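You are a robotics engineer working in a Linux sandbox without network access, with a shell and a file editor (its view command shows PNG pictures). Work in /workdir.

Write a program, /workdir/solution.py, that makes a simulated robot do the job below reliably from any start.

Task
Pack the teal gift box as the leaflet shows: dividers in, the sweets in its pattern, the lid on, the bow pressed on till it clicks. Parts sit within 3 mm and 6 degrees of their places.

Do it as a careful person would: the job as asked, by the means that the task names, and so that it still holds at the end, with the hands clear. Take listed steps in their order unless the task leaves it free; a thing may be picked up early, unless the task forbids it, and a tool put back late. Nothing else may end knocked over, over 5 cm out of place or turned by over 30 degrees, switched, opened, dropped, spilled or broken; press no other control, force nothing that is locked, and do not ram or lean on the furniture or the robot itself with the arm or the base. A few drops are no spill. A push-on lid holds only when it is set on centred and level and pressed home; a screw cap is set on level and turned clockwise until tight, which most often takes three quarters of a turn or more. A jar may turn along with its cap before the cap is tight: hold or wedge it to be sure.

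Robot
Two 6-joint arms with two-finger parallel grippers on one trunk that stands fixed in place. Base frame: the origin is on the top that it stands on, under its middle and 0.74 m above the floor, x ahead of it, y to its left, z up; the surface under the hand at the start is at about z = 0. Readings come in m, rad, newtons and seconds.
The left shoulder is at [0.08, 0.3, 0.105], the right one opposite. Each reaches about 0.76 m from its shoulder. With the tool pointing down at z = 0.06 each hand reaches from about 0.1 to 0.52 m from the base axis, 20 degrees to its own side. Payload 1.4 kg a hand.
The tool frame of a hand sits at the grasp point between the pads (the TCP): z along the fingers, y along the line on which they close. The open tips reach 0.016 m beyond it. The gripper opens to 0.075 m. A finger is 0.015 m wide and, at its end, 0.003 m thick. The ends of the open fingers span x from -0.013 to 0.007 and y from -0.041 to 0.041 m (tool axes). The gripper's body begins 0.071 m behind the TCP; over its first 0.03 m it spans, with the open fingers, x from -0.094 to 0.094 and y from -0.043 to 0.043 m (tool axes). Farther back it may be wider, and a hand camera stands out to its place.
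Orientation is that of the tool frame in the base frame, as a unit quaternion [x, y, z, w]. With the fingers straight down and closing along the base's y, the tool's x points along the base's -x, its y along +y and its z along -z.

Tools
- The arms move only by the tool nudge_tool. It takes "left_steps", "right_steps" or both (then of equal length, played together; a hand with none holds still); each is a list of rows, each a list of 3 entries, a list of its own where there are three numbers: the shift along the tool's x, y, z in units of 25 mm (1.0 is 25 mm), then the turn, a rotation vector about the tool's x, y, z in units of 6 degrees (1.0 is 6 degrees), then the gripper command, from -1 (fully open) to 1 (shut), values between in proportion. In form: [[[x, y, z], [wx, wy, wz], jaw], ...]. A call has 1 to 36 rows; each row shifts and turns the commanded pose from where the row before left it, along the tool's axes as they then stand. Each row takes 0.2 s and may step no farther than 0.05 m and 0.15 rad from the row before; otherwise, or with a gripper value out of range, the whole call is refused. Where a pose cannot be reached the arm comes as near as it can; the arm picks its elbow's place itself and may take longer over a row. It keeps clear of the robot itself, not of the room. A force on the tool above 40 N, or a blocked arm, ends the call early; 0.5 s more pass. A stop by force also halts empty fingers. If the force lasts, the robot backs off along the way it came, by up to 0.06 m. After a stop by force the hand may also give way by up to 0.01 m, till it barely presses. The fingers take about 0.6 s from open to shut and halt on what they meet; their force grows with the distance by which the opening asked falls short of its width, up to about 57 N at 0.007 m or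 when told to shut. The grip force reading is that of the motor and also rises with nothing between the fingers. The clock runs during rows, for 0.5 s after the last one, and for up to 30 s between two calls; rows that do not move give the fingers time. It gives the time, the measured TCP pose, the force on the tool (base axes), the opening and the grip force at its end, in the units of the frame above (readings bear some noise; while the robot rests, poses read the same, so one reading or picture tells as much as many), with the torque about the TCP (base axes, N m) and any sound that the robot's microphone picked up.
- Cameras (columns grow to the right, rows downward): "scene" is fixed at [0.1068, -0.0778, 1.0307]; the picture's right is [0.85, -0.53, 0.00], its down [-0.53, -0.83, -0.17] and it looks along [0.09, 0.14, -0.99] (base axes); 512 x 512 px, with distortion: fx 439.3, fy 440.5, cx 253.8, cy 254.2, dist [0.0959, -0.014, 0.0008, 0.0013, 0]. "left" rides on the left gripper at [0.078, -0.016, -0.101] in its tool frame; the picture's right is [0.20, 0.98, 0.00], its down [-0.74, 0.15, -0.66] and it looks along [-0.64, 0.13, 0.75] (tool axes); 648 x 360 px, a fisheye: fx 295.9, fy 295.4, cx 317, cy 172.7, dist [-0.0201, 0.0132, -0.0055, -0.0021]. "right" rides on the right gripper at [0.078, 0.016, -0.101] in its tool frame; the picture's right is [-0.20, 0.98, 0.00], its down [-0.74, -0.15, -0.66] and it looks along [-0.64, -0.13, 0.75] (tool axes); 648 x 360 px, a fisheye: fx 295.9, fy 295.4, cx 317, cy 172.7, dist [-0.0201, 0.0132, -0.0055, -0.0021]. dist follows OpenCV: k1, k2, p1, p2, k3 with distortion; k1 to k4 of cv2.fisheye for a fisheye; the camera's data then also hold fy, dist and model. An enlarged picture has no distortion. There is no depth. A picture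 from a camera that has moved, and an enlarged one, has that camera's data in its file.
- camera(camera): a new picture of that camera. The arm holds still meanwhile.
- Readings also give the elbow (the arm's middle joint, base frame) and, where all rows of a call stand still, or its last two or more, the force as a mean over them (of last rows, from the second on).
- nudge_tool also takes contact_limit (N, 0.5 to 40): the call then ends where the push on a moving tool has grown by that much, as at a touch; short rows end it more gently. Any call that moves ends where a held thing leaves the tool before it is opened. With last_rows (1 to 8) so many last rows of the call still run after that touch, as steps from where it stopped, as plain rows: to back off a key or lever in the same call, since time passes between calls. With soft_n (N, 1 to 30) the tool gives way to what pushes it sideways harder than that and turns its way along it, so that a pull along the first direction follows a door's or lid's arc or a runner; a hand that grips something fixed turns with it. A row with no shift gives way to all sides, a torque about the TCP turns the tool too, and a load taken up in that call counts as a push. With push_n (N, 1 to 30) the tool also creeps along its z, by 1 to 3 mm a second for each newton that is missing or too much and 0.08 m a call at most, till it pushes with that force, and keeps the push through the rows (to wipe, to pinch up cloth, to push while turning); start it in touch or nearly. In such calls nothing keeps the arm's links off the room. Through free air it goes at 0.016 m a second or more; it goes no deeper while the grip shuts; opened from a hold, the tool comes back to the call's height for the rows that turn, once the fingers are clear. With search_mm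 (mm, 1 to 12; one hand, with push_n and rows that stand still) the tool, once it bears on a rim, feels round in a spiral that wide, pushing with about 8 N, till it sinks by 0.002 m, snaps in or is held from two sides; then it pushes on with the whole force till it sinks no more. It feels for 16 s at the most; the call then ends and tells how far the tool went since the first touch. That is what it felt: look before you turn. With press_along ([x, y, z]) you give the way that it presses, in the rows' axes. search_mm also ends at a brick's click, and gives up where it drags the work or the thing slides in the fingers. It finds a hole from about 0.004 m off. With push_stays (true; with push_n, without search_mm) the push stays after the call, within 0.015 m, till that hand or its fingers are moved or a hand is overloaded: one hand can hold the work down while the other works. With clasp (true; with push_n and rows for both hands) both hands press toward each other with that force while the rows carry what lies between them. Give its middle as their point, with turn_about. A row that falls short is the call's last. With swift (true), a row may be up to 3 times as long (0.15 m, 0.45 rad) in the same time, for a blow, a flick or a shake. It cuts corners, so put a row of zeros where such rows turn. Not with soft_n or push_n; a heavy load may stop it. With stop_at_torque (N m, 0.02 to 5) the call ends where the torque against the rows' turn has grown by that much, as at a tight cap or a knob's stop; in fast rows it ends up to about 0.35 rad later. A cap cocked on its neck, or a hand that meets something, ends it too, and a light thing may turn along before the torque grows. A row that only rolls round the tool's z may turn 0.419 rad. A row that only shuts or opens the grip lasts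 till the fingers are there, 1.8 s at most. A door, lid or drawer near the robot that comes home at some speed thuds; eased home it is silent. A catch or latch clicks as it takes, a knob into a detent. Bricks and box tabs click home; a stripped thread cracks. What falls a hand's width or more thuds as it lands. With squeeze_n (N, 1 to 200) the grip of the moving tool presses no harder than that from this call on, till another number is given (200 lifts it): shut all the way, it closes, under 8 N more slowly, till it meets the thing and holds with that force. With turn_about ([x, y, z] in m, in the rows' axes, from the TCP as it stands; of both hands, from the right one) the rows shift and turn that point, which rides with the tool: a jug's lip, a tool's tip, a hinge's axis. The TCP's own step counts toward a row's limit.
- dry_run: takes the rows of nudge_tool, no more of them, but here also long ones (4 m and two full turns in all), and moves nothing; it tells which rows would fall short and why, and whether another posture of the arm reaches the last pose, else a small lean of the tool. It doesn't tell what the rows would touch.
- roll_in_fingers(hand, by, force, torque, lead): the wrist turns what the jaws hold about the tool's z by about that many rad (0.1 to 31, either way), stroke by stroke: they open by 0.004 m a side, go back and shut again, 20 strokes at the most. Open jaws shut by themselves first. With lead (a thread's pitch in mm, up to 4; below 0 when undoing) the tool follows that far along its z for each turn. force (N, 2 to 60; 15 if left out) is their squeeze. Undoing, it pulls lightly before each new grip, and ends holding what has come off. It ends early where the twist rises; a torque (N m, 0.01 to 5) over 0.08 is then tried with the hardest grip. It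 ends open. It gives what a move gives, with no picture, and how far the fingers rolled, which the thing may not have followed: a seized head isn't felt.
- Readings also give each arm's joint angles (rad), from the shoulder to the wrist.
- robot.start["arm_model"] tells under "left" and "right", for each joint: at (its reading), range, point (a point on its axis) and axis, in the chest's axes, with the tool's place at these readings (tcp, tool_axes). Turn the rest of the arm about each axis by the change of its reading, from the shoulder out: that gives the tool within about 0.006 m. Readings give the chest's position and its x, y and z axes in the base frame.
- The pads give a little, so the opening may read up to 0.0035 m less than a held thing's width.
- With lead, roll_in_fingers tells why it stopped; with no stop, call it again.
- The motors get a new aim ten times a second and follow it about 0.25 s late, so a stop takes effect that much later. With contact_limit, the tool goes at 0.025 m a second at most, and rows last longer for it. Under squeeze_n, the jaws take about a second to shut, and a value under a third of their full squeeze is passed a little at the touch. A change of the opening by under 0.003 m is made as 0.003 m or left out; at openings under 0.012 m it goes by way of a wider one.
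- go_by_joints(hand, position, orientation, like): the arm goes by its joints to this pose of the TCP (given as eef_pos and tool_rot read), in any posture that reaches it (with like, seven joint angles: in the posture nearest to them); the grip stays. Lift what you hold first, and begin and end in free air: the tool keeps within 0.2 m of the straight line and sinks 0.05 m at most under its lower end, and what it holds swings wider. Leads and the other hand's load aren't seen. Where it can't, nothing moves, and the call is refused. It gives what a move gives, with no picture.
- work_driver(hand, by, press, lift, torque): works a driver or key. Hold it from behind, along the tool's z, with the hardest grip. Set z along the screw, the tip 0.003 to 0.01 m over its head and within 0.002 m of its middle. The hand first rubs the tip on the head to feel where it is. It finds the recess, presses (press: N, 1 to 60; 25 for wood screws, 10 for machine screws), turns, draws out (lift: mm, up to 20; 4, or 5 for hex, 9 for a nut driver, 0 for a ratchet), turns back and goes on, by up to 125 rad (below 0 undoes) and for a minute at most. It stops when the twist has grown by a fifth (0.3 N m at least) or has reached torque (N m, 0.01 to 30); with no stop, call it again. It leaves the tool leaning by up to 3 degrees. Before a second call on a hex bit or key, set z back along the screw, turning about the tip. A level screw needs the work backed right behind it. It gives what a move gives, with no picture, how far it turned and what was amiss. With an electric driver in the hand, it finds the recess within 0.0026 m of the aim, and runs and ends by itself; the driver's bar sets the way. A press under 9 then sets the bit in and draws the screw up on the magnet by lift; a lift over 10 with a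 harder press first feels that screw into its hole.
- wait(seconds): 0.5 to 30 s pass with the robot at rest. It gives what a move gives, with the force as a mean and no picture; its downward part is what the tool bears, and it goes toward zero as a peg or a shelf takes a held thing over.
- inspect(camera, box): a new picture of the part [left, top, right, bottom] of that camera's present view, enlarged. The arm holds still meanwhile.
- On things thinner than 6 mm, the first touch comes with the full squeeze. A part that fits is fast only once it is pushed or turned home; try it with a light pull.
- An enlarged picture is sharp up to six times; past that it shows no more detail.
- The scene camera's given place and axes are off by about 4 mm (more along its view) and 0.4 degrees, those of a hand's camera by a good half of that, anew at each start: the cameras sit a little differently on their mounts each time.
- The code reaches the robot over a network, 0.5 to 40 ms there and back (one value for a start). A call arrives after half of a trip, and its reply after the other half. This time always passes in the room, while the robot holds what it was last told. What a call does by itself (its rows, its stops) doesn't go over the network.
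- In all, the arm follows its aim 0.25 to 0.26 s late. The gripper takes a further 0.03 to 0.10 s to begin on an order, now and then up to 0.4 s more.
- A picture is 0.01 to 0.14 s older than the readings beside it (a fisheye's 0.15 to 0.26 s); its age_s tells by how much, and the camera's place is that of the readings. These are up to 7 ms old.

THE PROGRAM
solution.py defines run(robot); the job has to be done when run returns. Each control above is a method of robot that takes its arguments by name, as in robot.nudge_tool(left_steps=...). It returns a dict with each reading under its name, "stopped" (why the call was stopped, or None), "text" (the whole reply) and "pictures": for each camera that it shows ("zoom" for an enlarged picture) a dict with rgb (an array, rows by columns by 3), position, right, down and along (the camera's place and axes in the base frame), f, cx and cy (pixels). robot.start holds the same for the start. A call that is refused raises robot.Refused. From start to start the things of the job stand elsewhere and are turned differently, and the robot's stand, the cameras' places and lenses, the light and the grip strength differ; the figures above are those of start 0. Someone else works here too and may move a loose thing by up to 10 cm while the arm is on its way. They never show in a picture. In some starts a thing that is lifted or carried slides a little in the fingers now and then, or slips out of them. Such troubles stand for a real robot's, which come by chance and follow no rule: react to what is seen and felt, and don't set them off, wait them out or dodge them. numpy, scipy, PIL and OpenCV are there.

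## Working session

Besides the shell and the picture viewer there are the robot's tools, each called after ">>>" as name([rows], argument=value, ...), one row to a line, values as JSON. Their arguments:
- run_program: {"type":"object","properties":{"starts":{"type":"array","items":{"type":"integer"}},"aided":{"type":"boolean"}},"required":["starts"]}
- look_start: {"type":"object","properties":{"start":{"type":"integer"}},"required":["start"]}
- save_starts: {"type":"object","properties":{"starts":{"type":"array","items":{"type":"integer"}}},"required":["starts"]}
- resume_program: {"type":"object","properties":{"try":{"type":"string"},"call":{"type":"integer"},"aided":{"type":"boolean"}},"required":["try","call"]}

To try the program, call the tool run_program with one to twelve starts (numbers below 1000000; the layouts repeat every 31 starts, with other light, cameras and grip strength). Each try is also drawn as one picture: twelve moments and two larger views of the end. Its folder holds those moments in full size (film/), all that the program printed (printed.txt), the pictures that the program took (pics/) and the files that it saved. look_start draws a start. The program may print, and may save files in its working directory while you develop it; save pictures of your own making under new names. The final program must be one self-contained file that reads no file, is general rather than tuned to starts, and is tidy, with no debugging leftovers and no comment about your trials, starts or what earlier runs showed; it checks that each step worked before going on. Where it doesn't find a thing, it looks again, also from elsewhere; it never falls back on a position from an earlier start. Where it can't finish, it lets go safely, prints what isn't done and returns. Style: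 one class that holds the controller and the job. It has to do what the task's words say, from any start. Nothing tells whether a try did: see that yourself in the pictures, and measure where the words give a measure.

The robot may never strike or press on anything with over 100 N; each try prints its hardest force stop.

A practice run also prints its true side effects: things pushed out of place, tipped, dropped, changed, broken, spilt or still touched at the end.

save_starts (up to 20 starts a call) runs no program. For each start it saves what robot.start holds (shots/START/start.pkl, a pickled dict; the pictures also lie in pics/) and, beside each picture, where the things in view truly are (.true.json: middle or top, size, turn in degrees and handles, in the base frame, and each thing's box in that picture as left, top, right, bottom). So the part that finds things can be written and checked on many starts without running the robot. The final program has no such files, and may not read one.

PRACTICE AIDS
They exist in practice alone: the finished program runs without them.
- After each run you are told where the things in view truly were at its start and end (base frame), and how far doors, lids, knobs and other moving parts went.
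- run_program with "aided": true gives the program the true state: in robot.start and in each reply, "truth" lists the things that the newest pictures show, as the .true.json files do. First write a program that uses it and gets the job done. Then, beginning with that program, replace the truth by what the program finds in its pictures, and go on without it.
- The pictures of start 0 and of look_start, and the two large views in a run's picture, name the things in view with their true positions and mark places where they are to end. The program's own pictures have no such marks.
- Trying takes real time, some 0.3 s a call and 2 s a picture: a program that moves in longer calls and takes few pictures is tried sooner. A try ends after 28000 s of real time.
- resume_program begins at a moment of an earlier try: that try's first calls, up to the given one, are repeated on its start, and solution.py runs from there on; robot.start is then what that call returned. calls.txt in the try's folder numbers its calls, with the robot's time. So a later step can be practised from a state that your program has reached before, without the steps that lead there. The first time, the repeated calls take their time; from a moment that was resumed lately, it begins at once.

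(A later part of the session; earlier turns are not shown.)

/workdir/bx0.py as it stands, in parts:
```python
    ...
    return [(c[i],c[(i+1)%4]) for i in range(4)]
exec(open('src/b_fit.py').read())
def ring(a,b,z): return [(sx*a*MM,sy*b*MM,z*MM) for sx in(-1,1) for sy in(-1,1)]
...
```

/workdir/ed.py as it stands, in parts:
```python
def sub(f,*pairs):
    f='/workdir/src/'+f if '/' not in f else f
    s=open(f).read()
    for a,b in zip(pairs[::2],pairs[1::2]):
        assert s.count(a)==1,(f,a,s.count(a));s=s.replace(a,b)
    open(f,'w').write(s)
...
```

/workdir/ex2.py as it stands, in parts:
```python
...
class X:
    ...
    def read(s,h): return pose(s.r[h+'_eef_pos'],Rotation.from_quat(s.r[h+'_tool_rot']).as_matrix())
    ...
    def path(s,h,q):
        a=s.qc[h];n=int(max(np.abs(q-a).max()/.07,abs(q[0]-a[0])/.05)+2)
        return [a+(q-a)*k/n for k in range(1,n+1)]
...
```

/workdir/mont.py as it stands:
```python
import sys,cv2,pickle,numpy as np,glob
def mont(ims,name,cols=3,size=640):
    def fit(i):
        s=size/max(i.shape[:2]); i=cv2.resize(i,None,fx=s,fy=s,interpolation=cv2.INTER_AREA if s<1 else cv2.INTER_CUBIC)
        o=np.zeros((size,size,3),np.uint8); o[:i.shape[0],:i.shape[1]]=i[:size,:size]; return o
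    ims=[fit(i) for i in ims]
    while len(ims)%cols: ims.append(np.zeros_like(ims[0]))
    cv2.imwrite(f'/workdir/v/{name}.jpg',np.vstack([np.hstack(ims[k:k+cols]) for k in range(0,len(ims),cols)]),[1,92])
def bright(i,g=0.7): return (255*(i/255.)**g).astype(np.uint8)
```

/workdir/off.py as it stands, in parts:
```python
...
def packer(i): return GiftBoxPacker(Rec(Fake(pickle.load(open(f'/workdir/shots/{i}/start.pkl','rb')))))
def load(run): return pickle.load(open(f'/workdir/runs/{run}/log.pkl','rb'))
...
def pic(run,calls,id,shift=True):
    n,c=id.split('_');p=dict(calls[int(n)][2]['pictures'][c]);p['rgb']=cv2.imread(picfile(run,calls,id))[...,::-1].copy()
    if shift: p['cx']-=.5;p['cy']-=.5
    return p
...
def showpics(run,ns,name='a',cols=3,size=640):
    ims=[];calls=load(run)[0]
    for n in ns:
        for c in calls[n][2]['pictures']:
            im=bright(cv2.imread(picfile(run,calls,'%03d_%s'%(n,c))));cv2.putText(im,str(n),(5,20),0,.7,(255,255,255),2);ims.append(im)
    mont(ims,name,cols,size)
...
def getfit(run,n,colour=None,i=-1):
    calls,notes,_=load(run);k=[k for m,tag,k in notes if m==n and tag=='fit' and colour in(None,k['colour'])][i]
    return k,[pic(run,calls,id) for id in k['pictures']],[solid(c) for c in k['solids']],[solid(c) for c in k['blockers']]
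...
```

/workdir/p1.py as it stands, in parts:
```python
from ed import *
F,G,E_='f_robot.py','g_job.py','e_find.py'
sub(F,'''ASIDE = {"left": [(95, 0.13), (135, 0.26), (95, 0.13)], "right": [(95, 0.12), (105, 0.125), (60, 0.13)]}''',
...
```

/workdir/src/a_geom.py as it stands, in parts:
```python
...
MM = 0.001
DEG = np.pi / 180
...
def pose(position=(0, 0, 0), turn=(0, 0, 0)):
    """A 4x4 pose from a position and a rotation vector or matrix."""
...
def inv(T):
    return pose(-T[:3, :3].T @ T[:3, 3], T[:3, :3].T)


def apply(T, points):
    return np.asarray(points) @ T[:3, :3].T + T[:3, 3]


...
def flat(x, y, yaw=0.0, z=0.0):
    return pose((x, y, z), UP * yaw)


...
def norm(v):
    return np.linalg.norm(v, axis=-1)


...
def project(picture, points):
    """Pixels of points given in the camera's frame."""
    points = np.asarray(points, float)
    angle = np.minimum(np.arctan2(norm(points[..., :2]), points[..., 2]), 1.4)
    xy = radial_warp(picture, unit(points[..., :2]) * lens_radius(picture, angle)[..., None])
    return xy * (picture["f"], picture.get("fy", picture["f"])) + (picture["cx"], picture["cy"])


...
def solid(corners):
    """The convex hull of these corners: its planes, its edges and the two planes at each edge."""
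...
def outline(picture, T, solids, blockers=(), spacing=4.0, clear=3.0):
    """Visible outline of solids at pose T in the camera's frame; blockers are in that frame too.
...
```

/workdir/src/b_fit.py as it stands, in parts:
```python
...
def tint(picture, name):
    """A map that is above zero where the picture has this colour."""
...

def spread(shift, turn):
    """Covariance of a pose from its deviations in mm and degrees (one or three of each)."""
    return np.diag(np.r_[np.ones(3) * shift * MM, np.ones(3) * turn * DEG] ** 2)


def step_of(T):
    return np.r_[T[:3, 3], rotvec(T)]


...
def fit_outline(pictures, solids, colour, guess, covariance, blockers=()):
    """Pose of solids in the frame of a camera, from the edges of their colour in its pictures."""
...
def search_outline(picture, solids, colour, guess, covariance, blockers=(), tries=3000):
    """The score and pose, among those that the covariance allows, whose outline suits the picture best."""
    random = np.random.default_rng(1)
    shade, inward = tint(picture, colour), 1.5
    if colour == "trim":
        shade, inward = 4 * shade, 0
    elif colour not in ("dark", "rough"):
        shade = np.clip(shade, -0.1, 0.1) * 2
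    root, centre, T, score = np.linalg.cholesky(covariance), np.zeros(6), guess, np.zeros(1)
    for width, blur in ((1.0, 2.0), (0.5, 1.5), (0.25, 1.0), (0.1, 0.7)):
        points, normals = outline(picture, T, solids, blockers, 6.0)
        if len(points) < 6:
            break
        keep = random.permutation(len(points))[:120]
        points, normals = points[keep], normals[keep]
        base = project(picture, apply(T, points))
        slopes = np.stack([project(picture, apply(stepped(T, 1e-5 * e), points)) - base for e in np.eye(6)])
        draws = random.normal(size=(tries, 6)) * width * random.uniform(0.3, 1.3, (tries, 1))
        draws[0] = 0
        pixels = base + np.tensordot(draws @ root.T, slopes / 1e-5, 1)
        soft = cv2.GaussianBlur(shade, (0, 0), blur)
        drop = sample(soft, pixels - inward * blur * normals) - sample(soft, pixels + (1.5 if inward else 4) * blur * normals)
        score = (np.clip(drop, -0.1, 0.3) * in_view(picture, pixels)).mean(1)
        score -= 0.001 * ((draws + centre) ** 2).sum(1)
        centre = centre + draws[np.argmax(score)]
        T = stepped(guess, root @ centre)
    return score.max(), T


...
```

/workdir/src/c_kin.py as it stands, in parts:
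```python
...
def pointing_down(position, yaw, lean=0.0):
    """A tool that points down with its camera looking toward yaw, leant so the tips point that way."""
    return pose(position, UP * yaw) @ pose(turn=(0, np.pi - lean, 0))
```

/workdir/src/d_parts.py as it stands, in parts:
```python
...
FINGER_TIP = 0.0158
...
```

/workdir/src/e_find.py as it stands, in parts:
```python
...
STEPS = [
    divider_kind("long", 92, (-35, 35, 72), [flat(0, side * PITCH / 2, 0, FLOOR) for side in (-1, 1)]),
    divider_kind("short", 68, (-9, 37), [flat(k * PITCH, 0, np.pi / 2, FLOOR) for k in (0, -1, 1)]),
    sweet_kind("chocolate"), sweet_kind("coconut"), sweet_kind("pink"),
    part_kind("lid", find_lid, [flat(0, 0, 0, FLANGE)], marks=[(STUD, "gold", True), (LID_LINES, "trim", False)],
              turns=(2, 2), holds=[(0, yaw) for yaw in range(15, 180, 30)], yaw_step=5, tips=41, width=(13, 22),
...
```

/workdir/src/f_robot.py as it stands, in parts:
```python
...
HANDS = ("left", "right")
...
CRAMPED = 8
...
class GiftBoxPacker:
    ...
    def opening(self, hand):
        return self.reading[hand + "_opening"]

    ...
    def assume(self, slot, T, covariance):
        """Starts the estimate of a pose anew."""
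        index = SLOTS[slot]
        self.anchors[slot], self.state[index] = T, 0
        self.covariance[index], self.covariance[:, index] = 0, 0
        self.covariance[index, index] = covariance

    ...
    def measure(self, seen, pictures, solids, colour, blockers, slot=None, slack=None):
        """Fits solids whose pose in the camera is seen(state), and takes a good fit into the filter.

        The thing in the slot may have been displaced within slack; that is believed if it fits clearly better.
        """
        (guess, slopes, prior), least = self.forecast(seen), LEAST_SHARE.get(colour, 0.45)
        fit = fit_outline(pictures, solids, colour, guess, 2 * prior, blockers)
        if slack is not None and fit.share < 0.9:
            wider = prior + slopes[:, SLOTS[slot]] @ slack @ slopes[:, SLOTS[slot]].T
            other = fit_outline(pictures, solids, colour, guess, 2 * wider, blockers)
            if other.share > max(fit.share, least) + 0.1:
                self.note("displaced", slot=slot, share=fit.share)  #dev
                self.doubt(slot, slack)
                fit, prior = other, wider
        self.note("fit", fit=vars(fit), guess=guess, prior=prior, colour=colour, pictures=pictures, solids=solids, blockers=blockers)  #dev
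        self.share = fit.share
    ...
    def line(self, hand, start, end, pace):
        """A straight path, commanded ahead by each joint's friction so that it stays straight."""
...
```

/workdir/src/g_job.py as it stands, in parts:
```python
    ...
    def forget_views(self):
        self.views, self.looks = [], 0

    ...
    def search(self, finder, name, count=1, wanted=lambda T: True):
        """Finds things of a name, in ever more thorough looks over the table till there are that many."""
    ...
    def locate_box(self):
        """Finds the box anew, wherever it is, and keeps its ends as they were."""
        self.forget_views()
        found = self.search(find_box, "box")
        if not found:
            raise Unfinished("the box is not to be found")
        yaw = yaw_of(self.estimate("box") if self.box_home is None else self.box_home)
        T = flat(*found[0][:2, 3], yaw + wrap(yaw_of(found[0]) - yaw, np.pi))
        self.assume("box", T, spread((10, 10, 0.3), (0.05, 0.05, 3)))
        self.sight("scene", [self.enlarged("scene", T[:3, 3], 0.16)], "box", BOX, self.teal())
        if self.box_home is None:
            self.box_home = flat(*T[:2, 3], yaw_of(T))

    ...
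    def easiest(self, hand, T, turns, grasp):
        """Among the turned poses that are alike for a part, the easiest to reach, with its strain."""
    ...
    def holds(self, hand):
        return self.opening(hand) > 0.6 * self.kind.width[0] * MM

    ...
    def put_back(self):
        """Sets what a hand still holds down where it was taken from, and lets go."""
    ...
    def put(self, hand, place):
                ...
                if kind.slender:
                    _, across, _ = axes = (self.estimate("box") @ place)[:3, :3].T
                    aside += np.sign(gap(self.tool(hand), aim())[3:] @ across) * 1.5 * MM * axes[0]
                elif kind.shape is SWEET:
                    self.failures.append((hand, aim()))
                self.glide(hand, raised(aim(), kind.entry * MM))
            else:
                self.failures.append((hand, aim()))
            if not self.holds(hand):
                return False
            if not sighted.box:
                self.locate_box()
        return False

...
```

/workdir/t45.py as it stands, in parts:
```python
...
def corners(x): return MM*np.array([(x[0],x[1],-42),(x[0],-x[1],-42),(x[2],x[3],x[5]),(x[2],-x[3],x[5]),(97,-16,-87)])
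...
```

View /workdir/v/a.jpg

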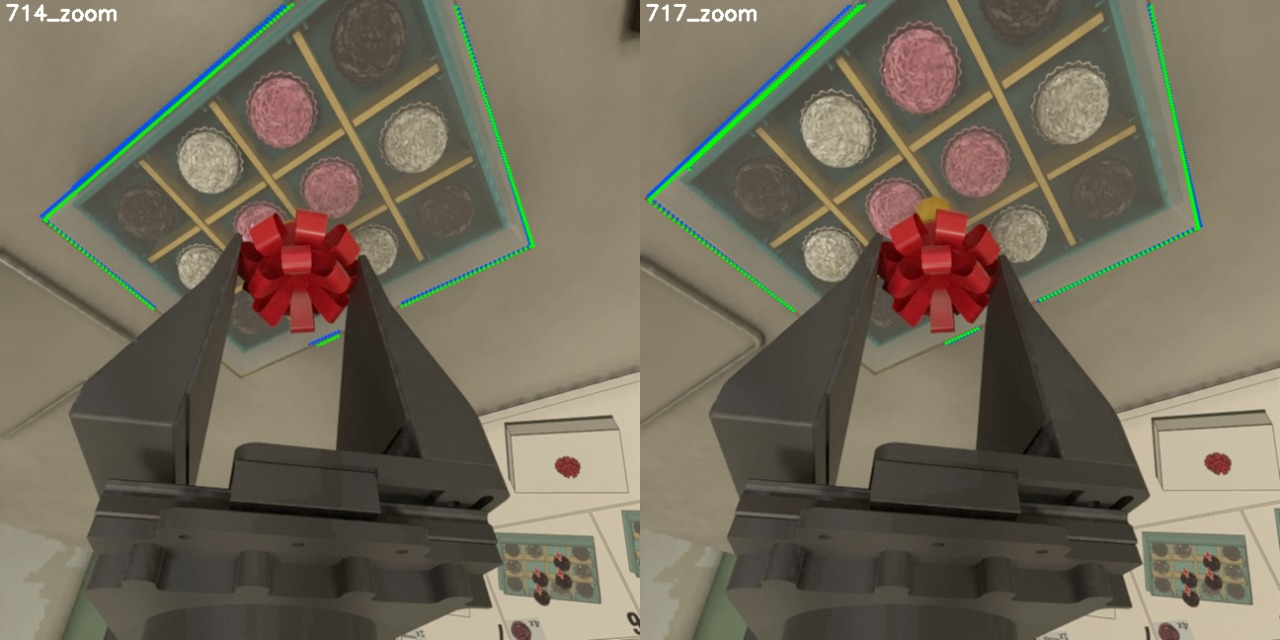

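View /workdir/v/b.jpg

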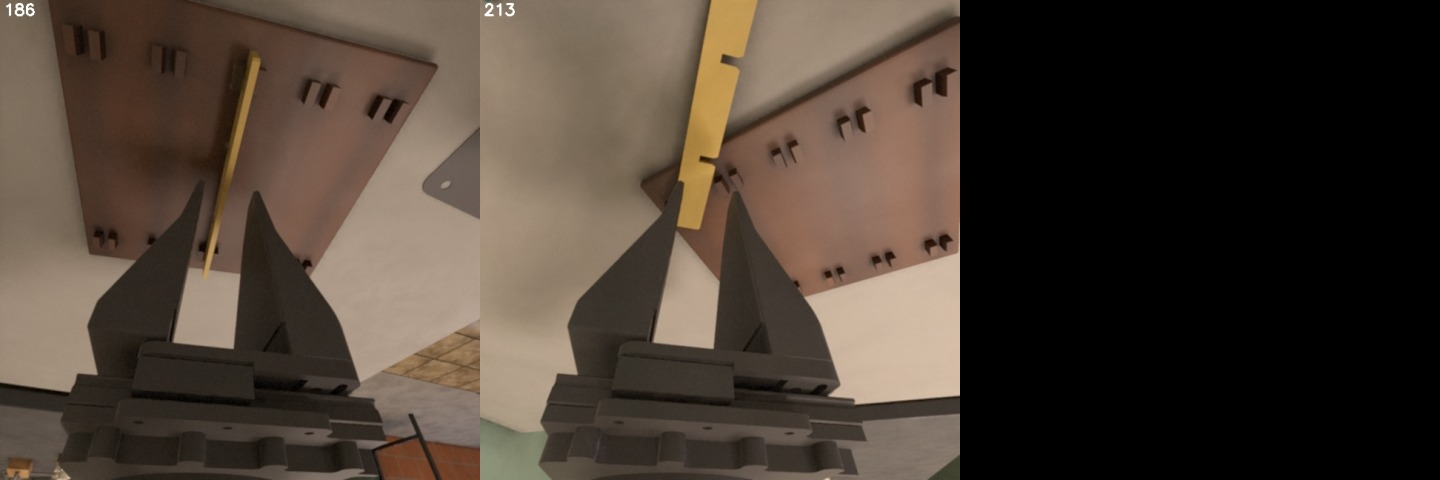

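View /workdir/runs/035_start211/film.png

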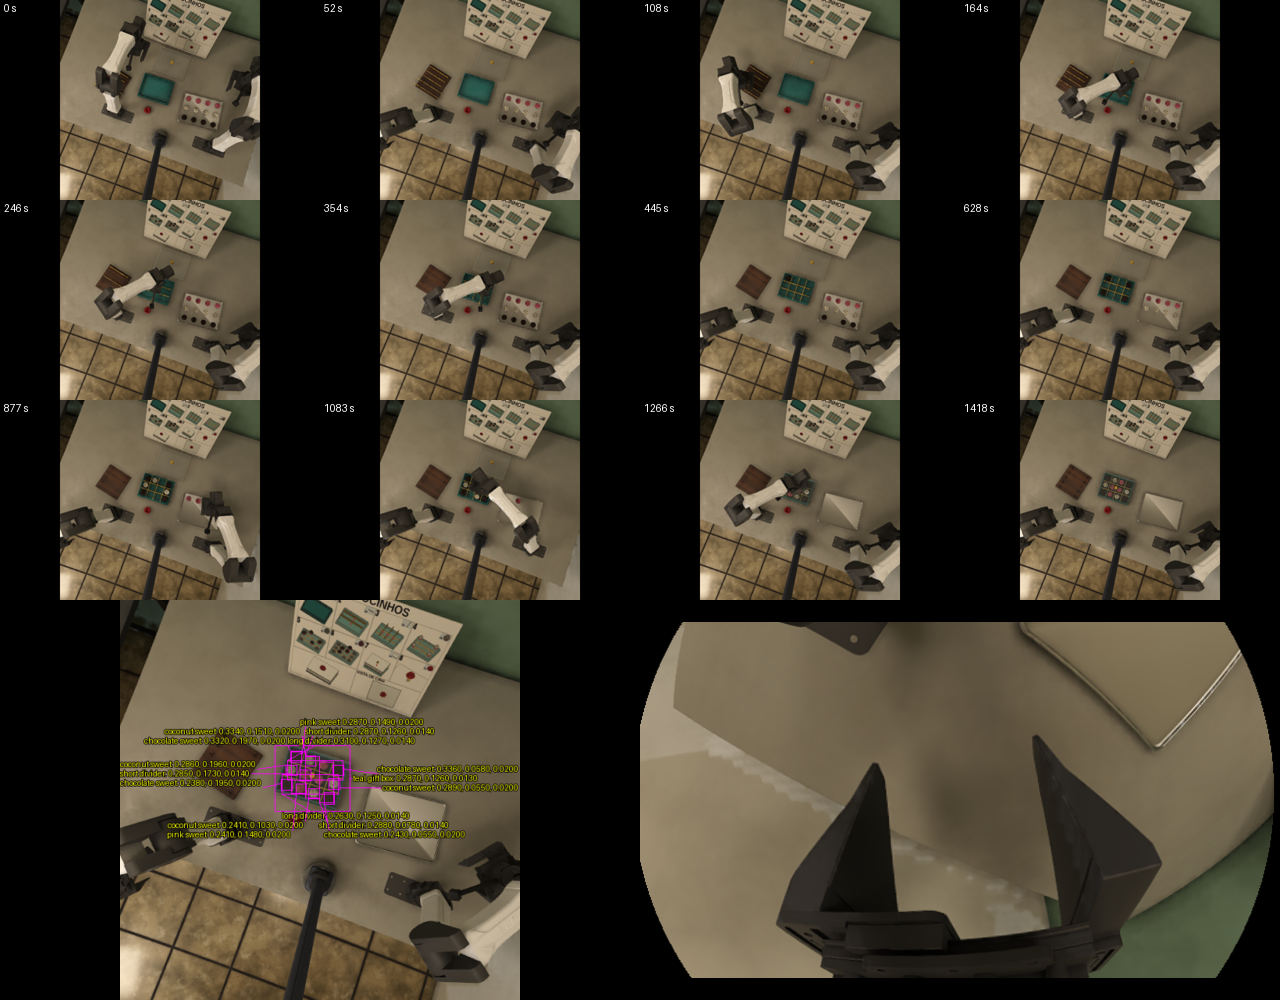

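```bash
cd /workdir && for d in runs/0{20,21,22,23,24,33,35}_start*; do [ -f $d/log.txt ] && awk -v d=$(basename $d) '/ plan kind=/{k=$4;h=$5;n++} / held held=/{st="put"} / grip opening/{st="carry";g=$1} /held thing left/{print d,k,h,"plan#"n,st,"calls after grip:",$1-g, $7,$8}' $d/log.txt; done; ls -d runs/0{20,21,22,23,24,33,35}_start* | wc -l; cat dev.py src/c_kin.py; sed -n 258,272p src/g_job.py
```

```text
020_start41 kind=pink hand=right plan#17 carry calls after grip: 33 16 (right
023_start66 kind=chocolate hand=right plan#11 carry calls after grip: 1 6 (right
023_start66 kind=coconut hand=left plan#18 carry calls after grip: 1 5 (left
024_start76 kind=lid hand=left plan#18 carry calls after grip: 2 10 (left
024_start98 kind=coconut hand=right plan#12 carry calls after grip: 1 8 (right
024_start98 kind=coconut hand=right plan#15 carry calls after grip: 1 4 (right
024_start98 kind=coconut hand=right plan#16 carry calls after grip: 1 3 (right
024_start98 kind=coconut hand=right plan#17 carry calls after grip: 1 3 (right
024_start98 kind=coconut hand=right plan#20 carry calls after grip: 1 3 (right
024_start98 kind=coconut hand=right plan#21 carry calls after grip: 1 3 (right
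033_start105 kind=pink hand=left plan#17 carry calls after grip: 2 6 (left
035_start201 kind=short hand=left plan#5 carry calls after grip: 2 16 (left
035_start204 kind=coconut hand=left plan#11 carry calls after grip: 2 11 (left
035_start204 kind=coconut hand=left plan#18 carry calls after grip: 1 3 (left
51


import pickle,time,traceback
np.set_printoptions(precision=1,suppress=True,linewidth=200)
NOTES=[];LOG=[]
class Rec:
    def __init__(s,robot):
        s._r=robot;s.start=robot.start;s.Refused=robot.Refused;s.calls=[];s.truth={};s._keep('start',{},robot.start)
    def _keep(s,name,k,r):
        t=r.get('text','')
        if 'heard' in t: LOG.append('%d SOUND %s'%(len(s.calls),r.get('heard','?? '+t[t.index('heard'):][:40])))
        d={a:b for a,b in r.items() if a!='pictures'}
        for c,p in r.get('pictures',{}).items(): p['id']='%03d_%s'%(len(s.calls),c)
        d['pictures']={c:{a:b for a,b in p.items() if a!='rgb'} for c,p in r.get('pictures',{}).items()}
        s.calls.append((name,k,d));s.last=r
    def __getattr__(s,name):
        f=getattr(s._r,name)
        def g(**k):
            r=f(**k);s._keep(name,k,r);return r
        return g
def _note(self,tag,**k):
    n=len(self.robot.calls)-1;line=''
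    if 'pictures' in k: k['pictures']=[p['id'] for p in k['pictures']]
    if tag=='fit':
        f=k['fit'];d=step_of(inv(k['guess'])@f['pose'])
        line='%s %s share %.2f n %d d %s %s sd %s'%(k['colour'],k['pictures'][0],f['share'],f['count'],d[:3]*1e3,d[3:]/DEG,np.sqrt(np.diag(k['prior']))[:3]*1e3)
        k['solids']=[s['corners'].astype(np.float32) for s in k['solids']];k['blockers']=[s['corners'].astype(np.float32) for s in k['blockers']]
    else: line=' '.join('%s=%s'%(a,('%s %s'%(b[:3,3]*1e3,rotvec(b)/DEG) if getattr(b,'shape',0)==(4,4) else round(float(b),3) if isinstance(b,(float,np.floating)) else b)) for a,b in k.items())
    k['box']=self.estimate('box') if 'box' in self.anchors else None
    if tag=='check' and 'truth' in self.robot.last:
        tr=self.robot.last['truth'];b=[t for t in tr if 'box' in t['name']]
        if b:
            B=flat(*b[0]['centre'][:2],b[0]['yaw']*DEG)
            if abs(wrap(yaw_of(B)-yaw_of(k['box'])))>2: B=B@flat(0,0,np.pi)
            e=apply(inv(k['box']),self.estimate('part')[:3,3]);L=[apply(inv(B),t['centre']) for t in tr if self.kind.name in t['name']]
            if L: line+=' est %s true %s'%(e*1e3,min(L,key=lambda x:norm(x-e))*1e3)
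    NOTES.append((n,tag,k));LOG.append('%d t%.0f %s %s'%(n,self.reading['t'],tag,line))
GiftBoxPacker.note=_note
def run(robot):
    rec=Rec(robot);t=time.time();p=None
    try:
        if 'RESUME' in globals():
            rec.start=pickle.load(open('/workdir/shots/%d/start.pkl'%RESUME,'rb'));p=GiftBoxPacker(rec);p.reading=rec.wait(seconds=.5)
            for h in HANDS: p.rebase(h);p.set_jaw(h,p.opening(h));p.arms[h].aside=abs(p.reading[h+'_eef_pos'][1])>.36 and p.reading[h+'_eef_pos'][0]<.2
        p=p or GiftBoxPacker(rec);(experiment if 'experiment' in globals() else GiftBoxPacker.pack)(p)
    except Exception: print(traceback.format_exc()[-120:]);LOG.append(traceback.format_exc())
    if type(robot).__name__!='Fake':
        pickle.dump((rec.calls,NOTES,p and p.state),open('log.pkl','wb'));open('log.txt','w').write('\n'.join(LOG)+'\n')
    print('real %.0f s cpu %.0f'%(time.time()-t,time.process_time()))
    return p


# ---------------------------------------------------------------- arm kinematics

JOINTS = [0, 1, 3, 4, 5, 6]


def make_chain(model, chest):
    """The six moving joints of an arm in the base frame."""
    axes = Rotation.from_matrix(np.array(model["tool_axes"]).T).as_matrix()
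    return {"at": np.array(model["at"])[JOINTS], "range": np.array(model["range"])[JOINTS],
            "points": apply(chest, np.array(model["point"])[JOINTS]),
            "axes": unit(np.array(model["axis"])[JOINTS]) @ chest[:3, :3].T,
            "tool": chest @ pose(model["tcp"], axes)}


def forward(chain, angles):
    """The tool's pose, and each joint's point and axis, at these joint angles."""
    R, shift = np.eye(3), np.zeros(3)
    points, axes = np.empty((6, 3)), np.empty((6, 3))
    for k, turn in enumerate(chain["axes"] * (angles - chain["at"])[:, None]):
        points[k], axes[k] = R @ chain["points"][k] + shift, R @ chain["axes"][k]
        R = R @ cv2.Rodrigues(turn)[0]
        shift = points[k] - R @ chain["points"][k]
    return pose(shift, R) @ chain["tool"], points, axes


def jacobian(T, points, axes):
    return np.vstack([np.cross(axes, T[:3, 3] - points).T, axes.T])


def solve_angles(chain, goal, angles=None):
    """Joint angles that put the tool at the goal, or None where it is too far off."""
    if angles is None:
        way, known = goal[:2, 3] - chain["points"][0, :2], chain["tool"][:2, 3] - chain["points"][0, :2]
        swing = wrap(np.arctan2(way[1], way[0]) - np.arctan2(known[1], known[0]))
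        angles = np.array([chain["at"][0] + swing * chain["axes"][0, 2], 0.2, 1.7, 1.1, np.pi / 2, 0.0])
        angles[5] = gap(goal, forward(chain, angles)[0])[3:] @ forward(chain, angles)[2][5]
    for _ in range(25):
        T, points, axes = forward(chain, angles)
        error = gap(goal, T)
        if norm(error) < 2e-5:
            return np.r_[angles[:5], wrap(angles[5])]
        J = jacobian(T, points, axes)
        step = np.linalg.solve(J.T @ J + 1e-6 * np.eye(6), J.T @ error)
        angles = angles + step * min(1.0, 0.6 / np.abs(step).max())
    return None


def joint_room(chain, angles):
    """How far the joint nearest to a limit is from it; a nearly straight elbow counts as one."""
    if angles is None:
        return -1.0
    room = np.minimum(angles - chain["range"][:, 0], chain["range"][:, 1] - angles)
    return min(room.min(), 0.5 * (angles[2] - 0.45))


def pointing_down(position, yaw, lean=0.0):
    """A tool that points down with its camera looking toward yaw, leant so the tips point that way."""
    return pose(position, UP * yaw) @ pose(turn=(0, np.pi - lean, 0))
            if sighted >= 5 - attempt and norm(shift[:2]) < 4 * MM and abs(shift[5]) < 2 * DEG:
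                return

    # ------------------------------------------------------------ planning

    def elbow_room(self, hand, T):
        """How far the hand at this pose is from the arms' shoulders and the camera's pole."""
        corners = apply(T, HAND_CORNERS * (1, 1 if hand == "left" else -1, 1))
        needed = np.interp(corners[:, 2], (0.095, 0.14, 0.19), (0.068, 0.052, 0.03))
        return (norm(corners[:, None, :2] - self.posts).min(1) - needed).min()

    def strain(self, hand, T, clearance=0.04):
        """How awkward it is to hold the tool at a pose and this far above it; infinite if it cannot be.

        A pose so near to the robot itself that the arm may decline it costs CRAMPED or more.
```

```bash
cd /workdir && cat > t69.py <<'E'
exec(open('off.py').read())
run='035_start211';calls=load(run)[0];ims=[]
for n in (714,717):
    k,P,S,B=getfit(run,n,'trim');p=P[0]
    t=tint(p,'trim');t=np.clip((t-cv2.medianBlur(t,5))*0+ (t-cv2.GaussianBlur(t,(0,0),4))*2500+100,0,255).astype(np.uint8)
    im=cv2.resize(cv2.cvtColor(t,cv2.COLOR_GRAY2BGR),None,fx=1.5,fy=1.5)
    Pn,N=outline(p,k['fit']['pose'],S,B,12)
    for u in project(p,apply(k['fit']['pose'],Pn)): cv2.circle(im,tuple(np.round((u+.5)*1.5-.5).astype(int).tolist()),1,(0,0,255),-1)
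    ims.append(im[:600,:900])
    print(np.sqrt(np.diag(k['prior']))*np.r_[[1e3]*3,[57.3]*3])
cv2.imwrite('v/a.jpg',np.hstack(ims))
showpics(run,[719,720,722,723],'b',4,400)
E
python t69.py
```

```text
[1.7 1.8 1.4 0.4 0.4 0.4]
[0.7 0.7 0.7 0.2 0.2 0.2]
```

View /workdir/v/a.jpg

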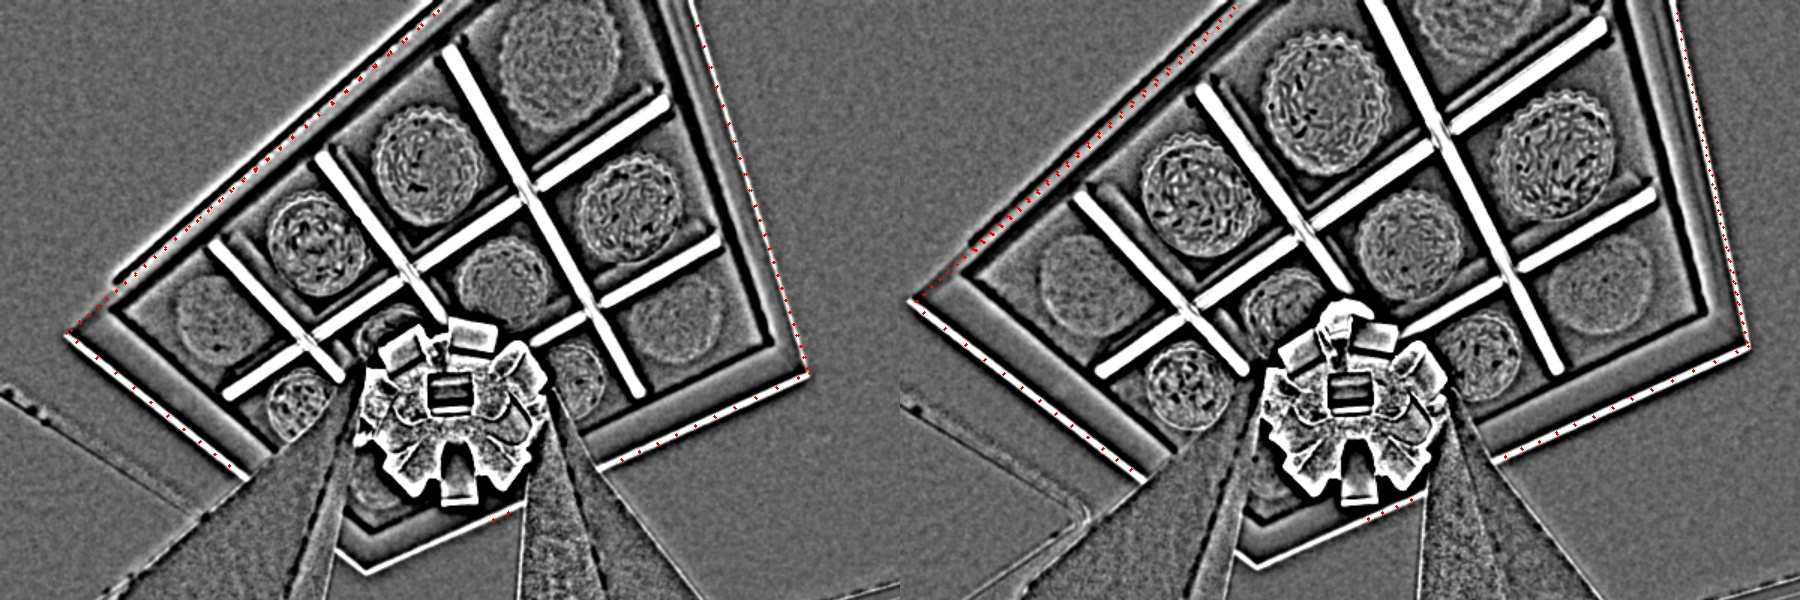

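View /workdir/v/b.jpg

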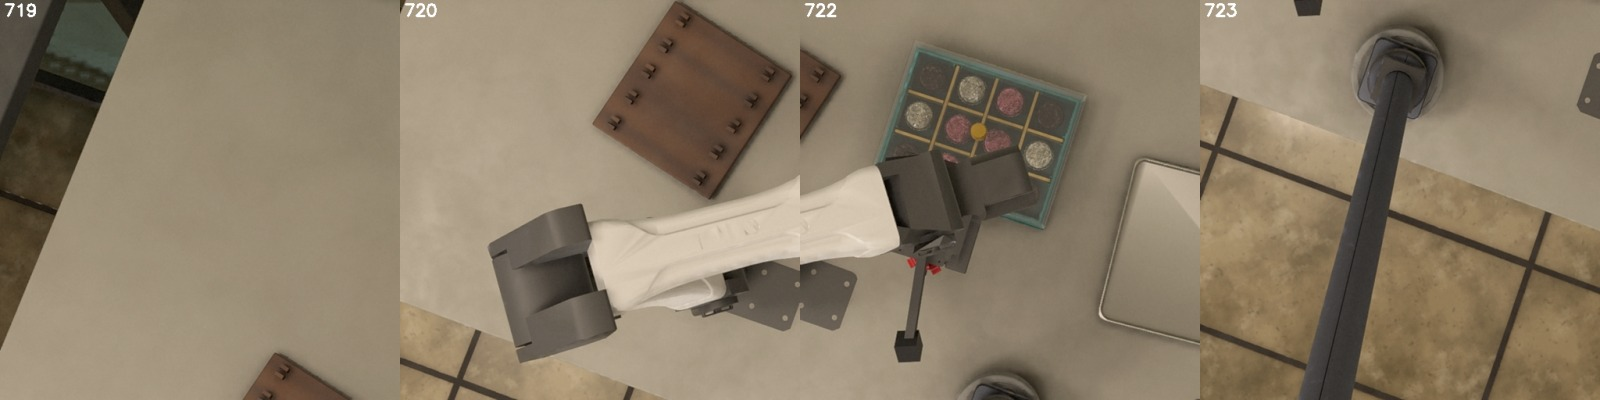

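```bash
cd /workdir && cat > t70.py <<'E'
exec(open('off.py').read())
import os
from multiprocessing import Pool
def job(run):
    calls,notes,_=load(run);out=[];kind=None
    for n,tag,k in notes:
        if tag=='plan': kind=k['kind']
        if tag=='fit' and k['colour']=='trim' and kind=='bow':
            P=[pic(run,calls,id) for id in k['pictures']];S=[solid(c) for c in k['solids']];B=[solid(c) for c in k['blockers']]
            eye=inv(k['guess'])[:3,3];row=[]
            for lim in (0,0.12,0.25):
                keep=[]
                for s in S:
                    c=s['corners'];ax=int(np.ptp(c[:,0])>np.ptp(c[:,1]));d=eye-c.mean(0)
                    if abs(d[ax])>=lim*d[2]: keep.append(s)
                f=fit_outline(P,keep,'trim',k['guess'],2*k['prior'],B);d=step_of(inv(k['guess'])@f.pose)
                top=apply(inv(k['guess'])@f.pose,(0,0,.05))-(0,0,.05)
                row+=[f.share,f.count,norm(top[:2])*1e3,norm(d[3:5])/DEG]
            out.append((run[-3:],n,row))
    return out
runs=[os.path.basename(r) for r in sorted(glob.glob('runs/03[35]_start*'))]
with Pool(4) as p: R=sum(p.map(job,runs),[])
A=np.array([r[2] for r in R]);np.set_printoptions(precision=2)
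print(len(A),A.mean(0));print(np.percentile(A,90,axis=0));print(A.min(0))
for r in R:
    if max(r[2][3::4])>.7 or min(r[2][::4])<.55: print(r[0],r[1],np.array(r[2]))
E
nproc; time python t70.py
```

```text
2
65 [  0.75 403.97   0.88   0.24   0.86 376.32   0.78   0.17   0.93 268.46   0.71   0.15]
[  0.94 471.4    1.75   0.41   0.95 458.6    1.41   0.31   0.99 388.2    1.38   0.29]
[  0.34 225.     0.02   0.02   0.53 116.     0.12   0.02   0.74 106.     0.11   0.01]
119 918 [  0.52 290.     2.72   0.73   0.66 285.     2.14   0.16   0.93 285.     2.14   0.16]
119 921 [  0.47 314.     0.78   0.37   0.88 307.     0.64   0.28   0.88 307.     0.64   0.28]
119 935 [  0.5  329.     0.54   0.16   0.87 284.     0.69   0.21   0.87 284.     0.69   0.21]
122 773 [  0.54 287.     1.04   0.24   0.82 264.     1.1    0.13   0.97 120.     1.2    0.21]
152 720 [  0.45 300.     0.84   0.18   0.96 196.     1.04   0.16   0.96 196.     1.04   0.16]
203 873 [  0.34 255.     0.67   0.1    0.91 118.     0.5    0.1    0.91 118.     0.5    0.1 ]
203 887 [  0.42 302.     0.84   0.02   0.71 235.     0.82   0.02   0.91 129.     0.11   0.13]
203 910 [  0.34 249.     0.79   0.09   0.75 196.     0.42   0.17   0.91 124.     0.42   0.11]
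203 924 [  0.36 225.     1.23   0.09   0.71 183.     0.96   0.21   0.94 120.     0.74   0.14]
204 1045 [  0.53 421.     0.75   0.61   0.53 421.     0.75   0.61   0.96 183.     0.95   0.38]
204 1048 [  0.54 382.     1.32   0.35   0.74 300.     0.35   0.09   0.74 300.     0.35   0.09]
204 1051 [  0.55 402.     0.89   0.26   0.78 322.     0.38   0.07   0.78 322.     0.38   0.07]
204 1066 [  0.55 440.     0.37   0.63   0.81 401.     0.19   0.23   0.81 401.     0.19   0.23]
211 714 [  0.8  366.     1.19   1.71   0.97 284.     1.07   0.3    0.94 137.     1.11   0.29]
211 717 [  0.64 428.     1.99   1.8    0.86 293.     0.83   0.59   0.86 293.     0.83   0.59]
215 674 [  0.41 298.     2.59   0.11   0.94 116.     1.49   0.33   0.94 116.     1.49   0.33]
real	0m36.997s
user	1m11.112s
sys	0m1.474s
```

```bash
cd /workdir && sed -i "s/kind=='bow'/kind=='lid'/; s/(0,0.12,0.25)/(0,0.15,0.22)/" t70.py && python t70.py | head -30
```

```text
126 [  0.82 784.73   0.39   0.2    0.85 703.75   0.34   0.19   0.86 673.67   0.33   0.18]
[   0.94 1004.      0.8     0.47    0.94  917.      0.68    0.44    0.96  902.      0.67    0.42]
[  0.61 392.     0.02   0.01   0.63 346.     0.01   0.02   0.63 168.     0.01   0.02]
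215 659 [  0.79 640.     0.21   0.97   0.86 408.     0.27   0.97   0.86 408.     0.27   0.97]
215 663 [  0.87 504.     0.29   0.73   0.97 414.     0.25   0.73   0.97 414.     0.25   0.73]
```

```bash
cd /workdir && cp -r src src_035 && cat ed.py && cat > t.py <<'E'
exec(open('ed.py').read())
sub('b_fit.py','''def spread(shift, turn):''','''def plain_lines(lines, eye):
    """Those of a lid's lines that are not seen from straight above, where they all but vanish."""
    def shows(corners):
        across, way = np.ptp(corners[:, :2], axis=0).argmin(), eye - corners.mean(0)
        return abs(way[across]) > 0.18 * way[2]

    return [line for line in lines if shows(line["corners"])] or lines


def spread(shift, turn):''')
sub('f_robot.py','''        fit = fit_outline(pictures, solids, colour, guess, 2 * prior, blockers)
        if slack''','''        if colour == "trim":
            solids = plain_lines(solids, inv(guess)[:3, 3])
        fit = fit_outline(pictures, solids, colour, guess, 2 * prior, blockers)
        if slack''')
sub('g_job.py','''        """Finds the box anew, wherever it is, and keeps its ends as they were."""
        self.forget_views()
        found = self.search(find_box, "box")
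        if not found:
''','''        """Finds the box anew, wherever it is, and keeps its ends as they were; a laden arm may have to make way."""
        self.forget_views()
        found = self.search(find_box, "box")
        if not found:
            self.put_back()
            self.forget_views()
            found = self.search(find_box, "box")
        if not found:
''','''            if not self.holds(hand):
                return False
            if not sighted.box:
                self.locate_box()
''','''            if self.holds(hand) and not sighted.box:
                self.locate_box()
            if not self.holds(hand):
                return False
''','''        return self.opening(hand) > 0.6 * self.kind.width[0] * MM''','''        return hand == self.holder and self.opening(hand) > 0.6 * self.kind.width[0] * MM''')
E
python t.py && python build.py
cat > t71.py <<'E'
exec(open('off.py').read())
p=packer(0);c=p.arms['left'].chain;np.set_printoptions(precision=3)
print(c['range'],c['points'],c['axes'],c['at'])
E
python t71.py; cat e11.py | head -30; cat e12.py | head -40
```

```text
def sub(f,*pairs):
    f='/workdir/src/'+f if '/' not in f else f
    s=open(f).read()
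    for a,b in zip(pairs[::2],pairs[1::2]):
        assert s.count(a)==1,(f,a,s.count(a));s=s.replace(a,b)
    open(f,'w').write(s)
def between(f,a,b,new):
    f='/workdir/src/'+f;s=open(f).read();i=s.index(a);j=s.index(b,i+1) if b else len(s);open(f,'w').write(s[:i]+new+s[j:])
2036 lines
[[-2.583  3.019]
 [-1.536  2.059]
 [ 0.035  3.054]
 [-1.536  1.536]
 [ 0.035  3.107]
 [-2.059  2.059]] [[0.06  0.3   0.064]
 [0.08  0.3   0.105]
 [0.193 0.299 0.344]
 [0.445 0.297 0.35 ]
 [0.483 0.297 0.276]
 [0.443 0.297 0.241]] [[ 0.     0.    -1.   ]
 [ 0.008  1.     0.   ]
 [ 0.008  1.     0.   ]
 [ 0.008  1.     0.   ]
 [ 1.    -0.008 -0.016]
 [ 0.016  0.008  1.   ]] [0.008 0.442 1.342 1.373 1.562 0.011]

def experiment(p):
    R=p.robot._r;hand='left';arm=p.arms[hand];res=[]
    p.park('right')
    def row(A,B):
        s=step_of(inv(A)@B);return [(s[:3]/0.025).tolist(),(s[3:]/(6*DEG)).tolist(),0.0]
    rs=np.arange(0.22,0.04,-0.005)[:33]
    for bearing in (-25,0,20,35,50,65):
      for z in (0.036,0.05,0.07):
        for yaw in (-175,-150,-120,-90,-60,-30,0):
            b=bearing*DEG
            P=lambda r,y:pointing_down((r*np.cos(b),r*np.sin(b),z),y*DEG)
            Ts=[arm.command,pointing_down((0.25,0.1,0.1),yaw/2*DEG),P(0.225,yaw)]+[P(r,yaw) for r in rs]
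            try: r=R.dry_run(left_steps=[row(A,B) for A,B in zip(Ts,Ts[1:])])
            except Exception as e: r={'text':'REF '+str(e)}
            res.append((bearing,z,yaw,r['text']))
    pickle.dump(res,open('map.pkl','wb'))

def experiment(p):
    p.calibrate()
    rnd=np.random.default_rng(3)
    for kind,(l0,l1,h) in zip(STEPS[2:5]*2,[(0,50,8),(0,50,8),(0,50,8),(0,45,50),(0,45,45),(0,45,40)]):
        p.kind=kind;p.forget_views()
        found=p.search(kind.finder,kind.name,1)
        hand='right' if found[0][1,3]<0 else 'left'
        found=sorted([T for T in found if all(norm(T[:2,3]-q)>.03 for q in getattr(p,'done',[]))],key=lambda T:-abs(T[1,3])*(1 if h<20 else -1))
        T=found[0];f=p.facing(hand,T[:3,3])
        grasp=pointing_down((0,0,kind.tips*MM),0,l0*DEG)@pose((0,0,-FINGER_TIP))
        way=SimpleNamespace(hand=hand,grasp=grasp,source=flat(*T[:2,3],f,T[2,3]))
        if not p.spot(way): print('no spot');continue
        way.source=p.estimate('part')
        if not p.take(way): print('no take');continue
        spot=np.array([0.33+0.07*(len(getattr(p,'done',[]))%2),np.sign(T[1,3])*(0.12+0.09*(len(getattr(p,'done',[]))//2))]) if False else T[:2,3]
        G=pointing_down(np.r_[spot,0.021+h*MM],f+rnd.uniform(-.6,.6),l1*DEG)@pose((0,0,-FINGER_TIP))
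        p.go(hand,raised(G,.03));p.lower(hand,G,.006);p.holder=None;p.grip(hand,.05,squeeze_n=200);p.rise(hand)
        tr=p.robot.camera(camera='scene');p.set_jaw(hand,FULL_OPENING)
        L=[t for t in tr['truth'] if kind.name in t['name'] and t['tilt']>20 and all(norm(t['centre'][:2]-q)>.01 for q in getattr(p,'done',[]))]
        c=np.array(L[0]['centre']) if L else np.r_[spot,.019]
        p.done=getattr(p,'done',[])+[c[:2]]
        p.note('tipped',kind=kind.name,truth=L,at=spot)
        for roll in (0,-70,70):
            if p.view_part(hand,flat(*c[:2],0,0.004),roll*DEG):
                q=p.enlarged(hand,c,0.07)
                p.note('view',kind=kind.name,id=q['id'],camera=q['camera'],centre=c,hand=hand,mount=p.mount(hand),opening=p.opening(hand))
```

```bash
cd /workdir
cat lay.py | head -20; cat > t72.py <<'E'
exec(open('off.py').read())
for i in range(31):
    p=packer(i);tr=json.load(open(glob.glob(f'shots/{i}/pics/*scene.true.json')[0]))
    tr=tr if isinstance(tr,list) else tr['things']
    b=[t for t in tr if 'box' in t['name']][0];c=b.get('centre',b.get('middle'));B=flat(c[0],c[1],b['yaw']*DEG if 'yaw' in b else b['turn']*DEG);p.assume('box',B,spread(1,1))
    out=[]
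    for kind in STEPS[:2]:
        p.kind=kind
        for place in kind.places:
            best=[]
            for hand in HANDS:
                r=[]
                for lean in (0,10,-10,19,-19,27):
                    g=pointing_down((kind.holds[0][0]*MM,0,7*MM),0,lean*DEG)@pose((0,0,-FINGER_TIP))
                    r.append((p.easiest(hand,B@place,2,g)[0]+1.5*abs(lean*DEG),lean))
                best.append('%s%d'%(hand[0],min(r)[1]) if min(r)[0]<CRAMPED else '-')
            out.append('/'.join(best))
    print(i,(B[:2,3]*1e3).round(),' '.join(out))
E
python t72.py
```

```text
import json,pickle,numpy as np,cv2
def things(i):
    T={}
    for c in ['scene','left','right']:
        for t in json.load(open(f'shots/{i}/pics/000_{c}.true.json'))['things']:
            T[(t['name'],tuple(t['centre']))]=t
    return list(T.values())
def sweets(i):
    S=[np.array(t['centre'][:2]) for t in things(i) if 'sweet' in t['name']]
    return np.array(S+[S[6]+S[8]-S[4],S[7]+S[8]-S[4]])
def cells(i):
    b=things(i)[0]; a=np.radians(b['yaw']); u=np.array([np.cos(a),np.sin(a)]); v=np.array([-u[1],u[0]])
    return np.array([np.array(b['centre'][:2])+0.047*(c-1.5)*u+0.047*(r-1)*v for r in range(3) for c in range(4)])
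0 [160.  69.] l0/r0 l0/r-10 l0/r0 l-19/r0 l0/r0
1 [172.  81.] l0/r0 l0/r0 l0/r0 l0/r0 l-10/r0
2 [213.  71.] l0/r0 l0/r0 l0/r0 l0/r10 l0/r0
3 [180. -86.] l0/r0 l0/r0 l0/r0 l0/r0 l10/r0
4 [249. 219.] l0/- l-10/r-19 l0/r27 l0/r27 l0/-
5 [237. -17.] l0/r0 l0/r0 l0/r0 l0/r0 l0/r0
6 [232. -31.] l0/r0 l0/r0 l0/r0 l0/r0 l0/r0
7 [228. 124.] l0/r10 l0/r10 l0/r-10 l0/r0 l0/-
8 [203.  21.] l-10/r0 l-10/r-10 l0/r0 l0/r0 l0/r0
9 [208.  85.] l0/r0 l0/r0 l0/r0 l0/r0 l0/r10
10 [208. 238.] l0/r27 l0/r27 l-10/- l-19/- l0/-
11 [265. -41.] l0/r0 l0/r0 l0/r0 l0/r0 l10/r0
12 [250. 240.] l-10/- l0/- l0/- l0/- l0/r27
13 [277.  -6.] l0/r0 l0/r0 l0/r0 l0/r0 l0/r0
14 [279. 274.] l0/- l0/- l0/- l0/- l0/-
15 [252. 186.] l0/r19 l0/r19 l0/r-19 l0/r-10 l0/-
16 [218.   9.] l0/r-10 l-10/r0 l0/r0 l0/r0 l0/r0
17 [183.  46.] l0/r0 l-19/r0 l0/r0 l0/r0 l27/r0
18 [238. 276.] l-19/- l0/- l0/- l0/- l-19/-
19 [246. 337.] l0/- l0/- l-10/- l-10/- l0/-
20 [256. 162.] l0/- l0/r-19 l0/r19 l0/r19 l0/r19
21 [162. -65.] l0/r0 l-10/r0 l0/r-10 l0/r0 l0/r-10
22 [214. -61.] l0/r0 l0/r0 l0/r0 l0/r0 l0/r0
23 [244.  12.] l0/r0 l0/r0 l0/r0 l0/r0 l0/r0
24 [223. 212.] l0/r27 l-10/r19 l0/r-19 l0/r27 l0/-
25 [285. 126.] l0/r10 l0/r10 l0/r19 l0/r10 l0/r-19
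26 [206.  -9.] l-10/r-10 l-10/r-10 l0/r0 l0/r0 l0/r0
27 [186.  97.] l0/r10 l-10/r0 l0/r10 l0/r10 l0/r0
28 [256. -59.] l0/r0 l0/r0 l0/r0 l0/r0 l10/r0
29 [214.  49.] l0/r0 l0/r0 l0/r0 l0/r0 l0/r0
30 [245. 221.] l0/- l0/r27 l0/r27 l0/- l0/r27
```

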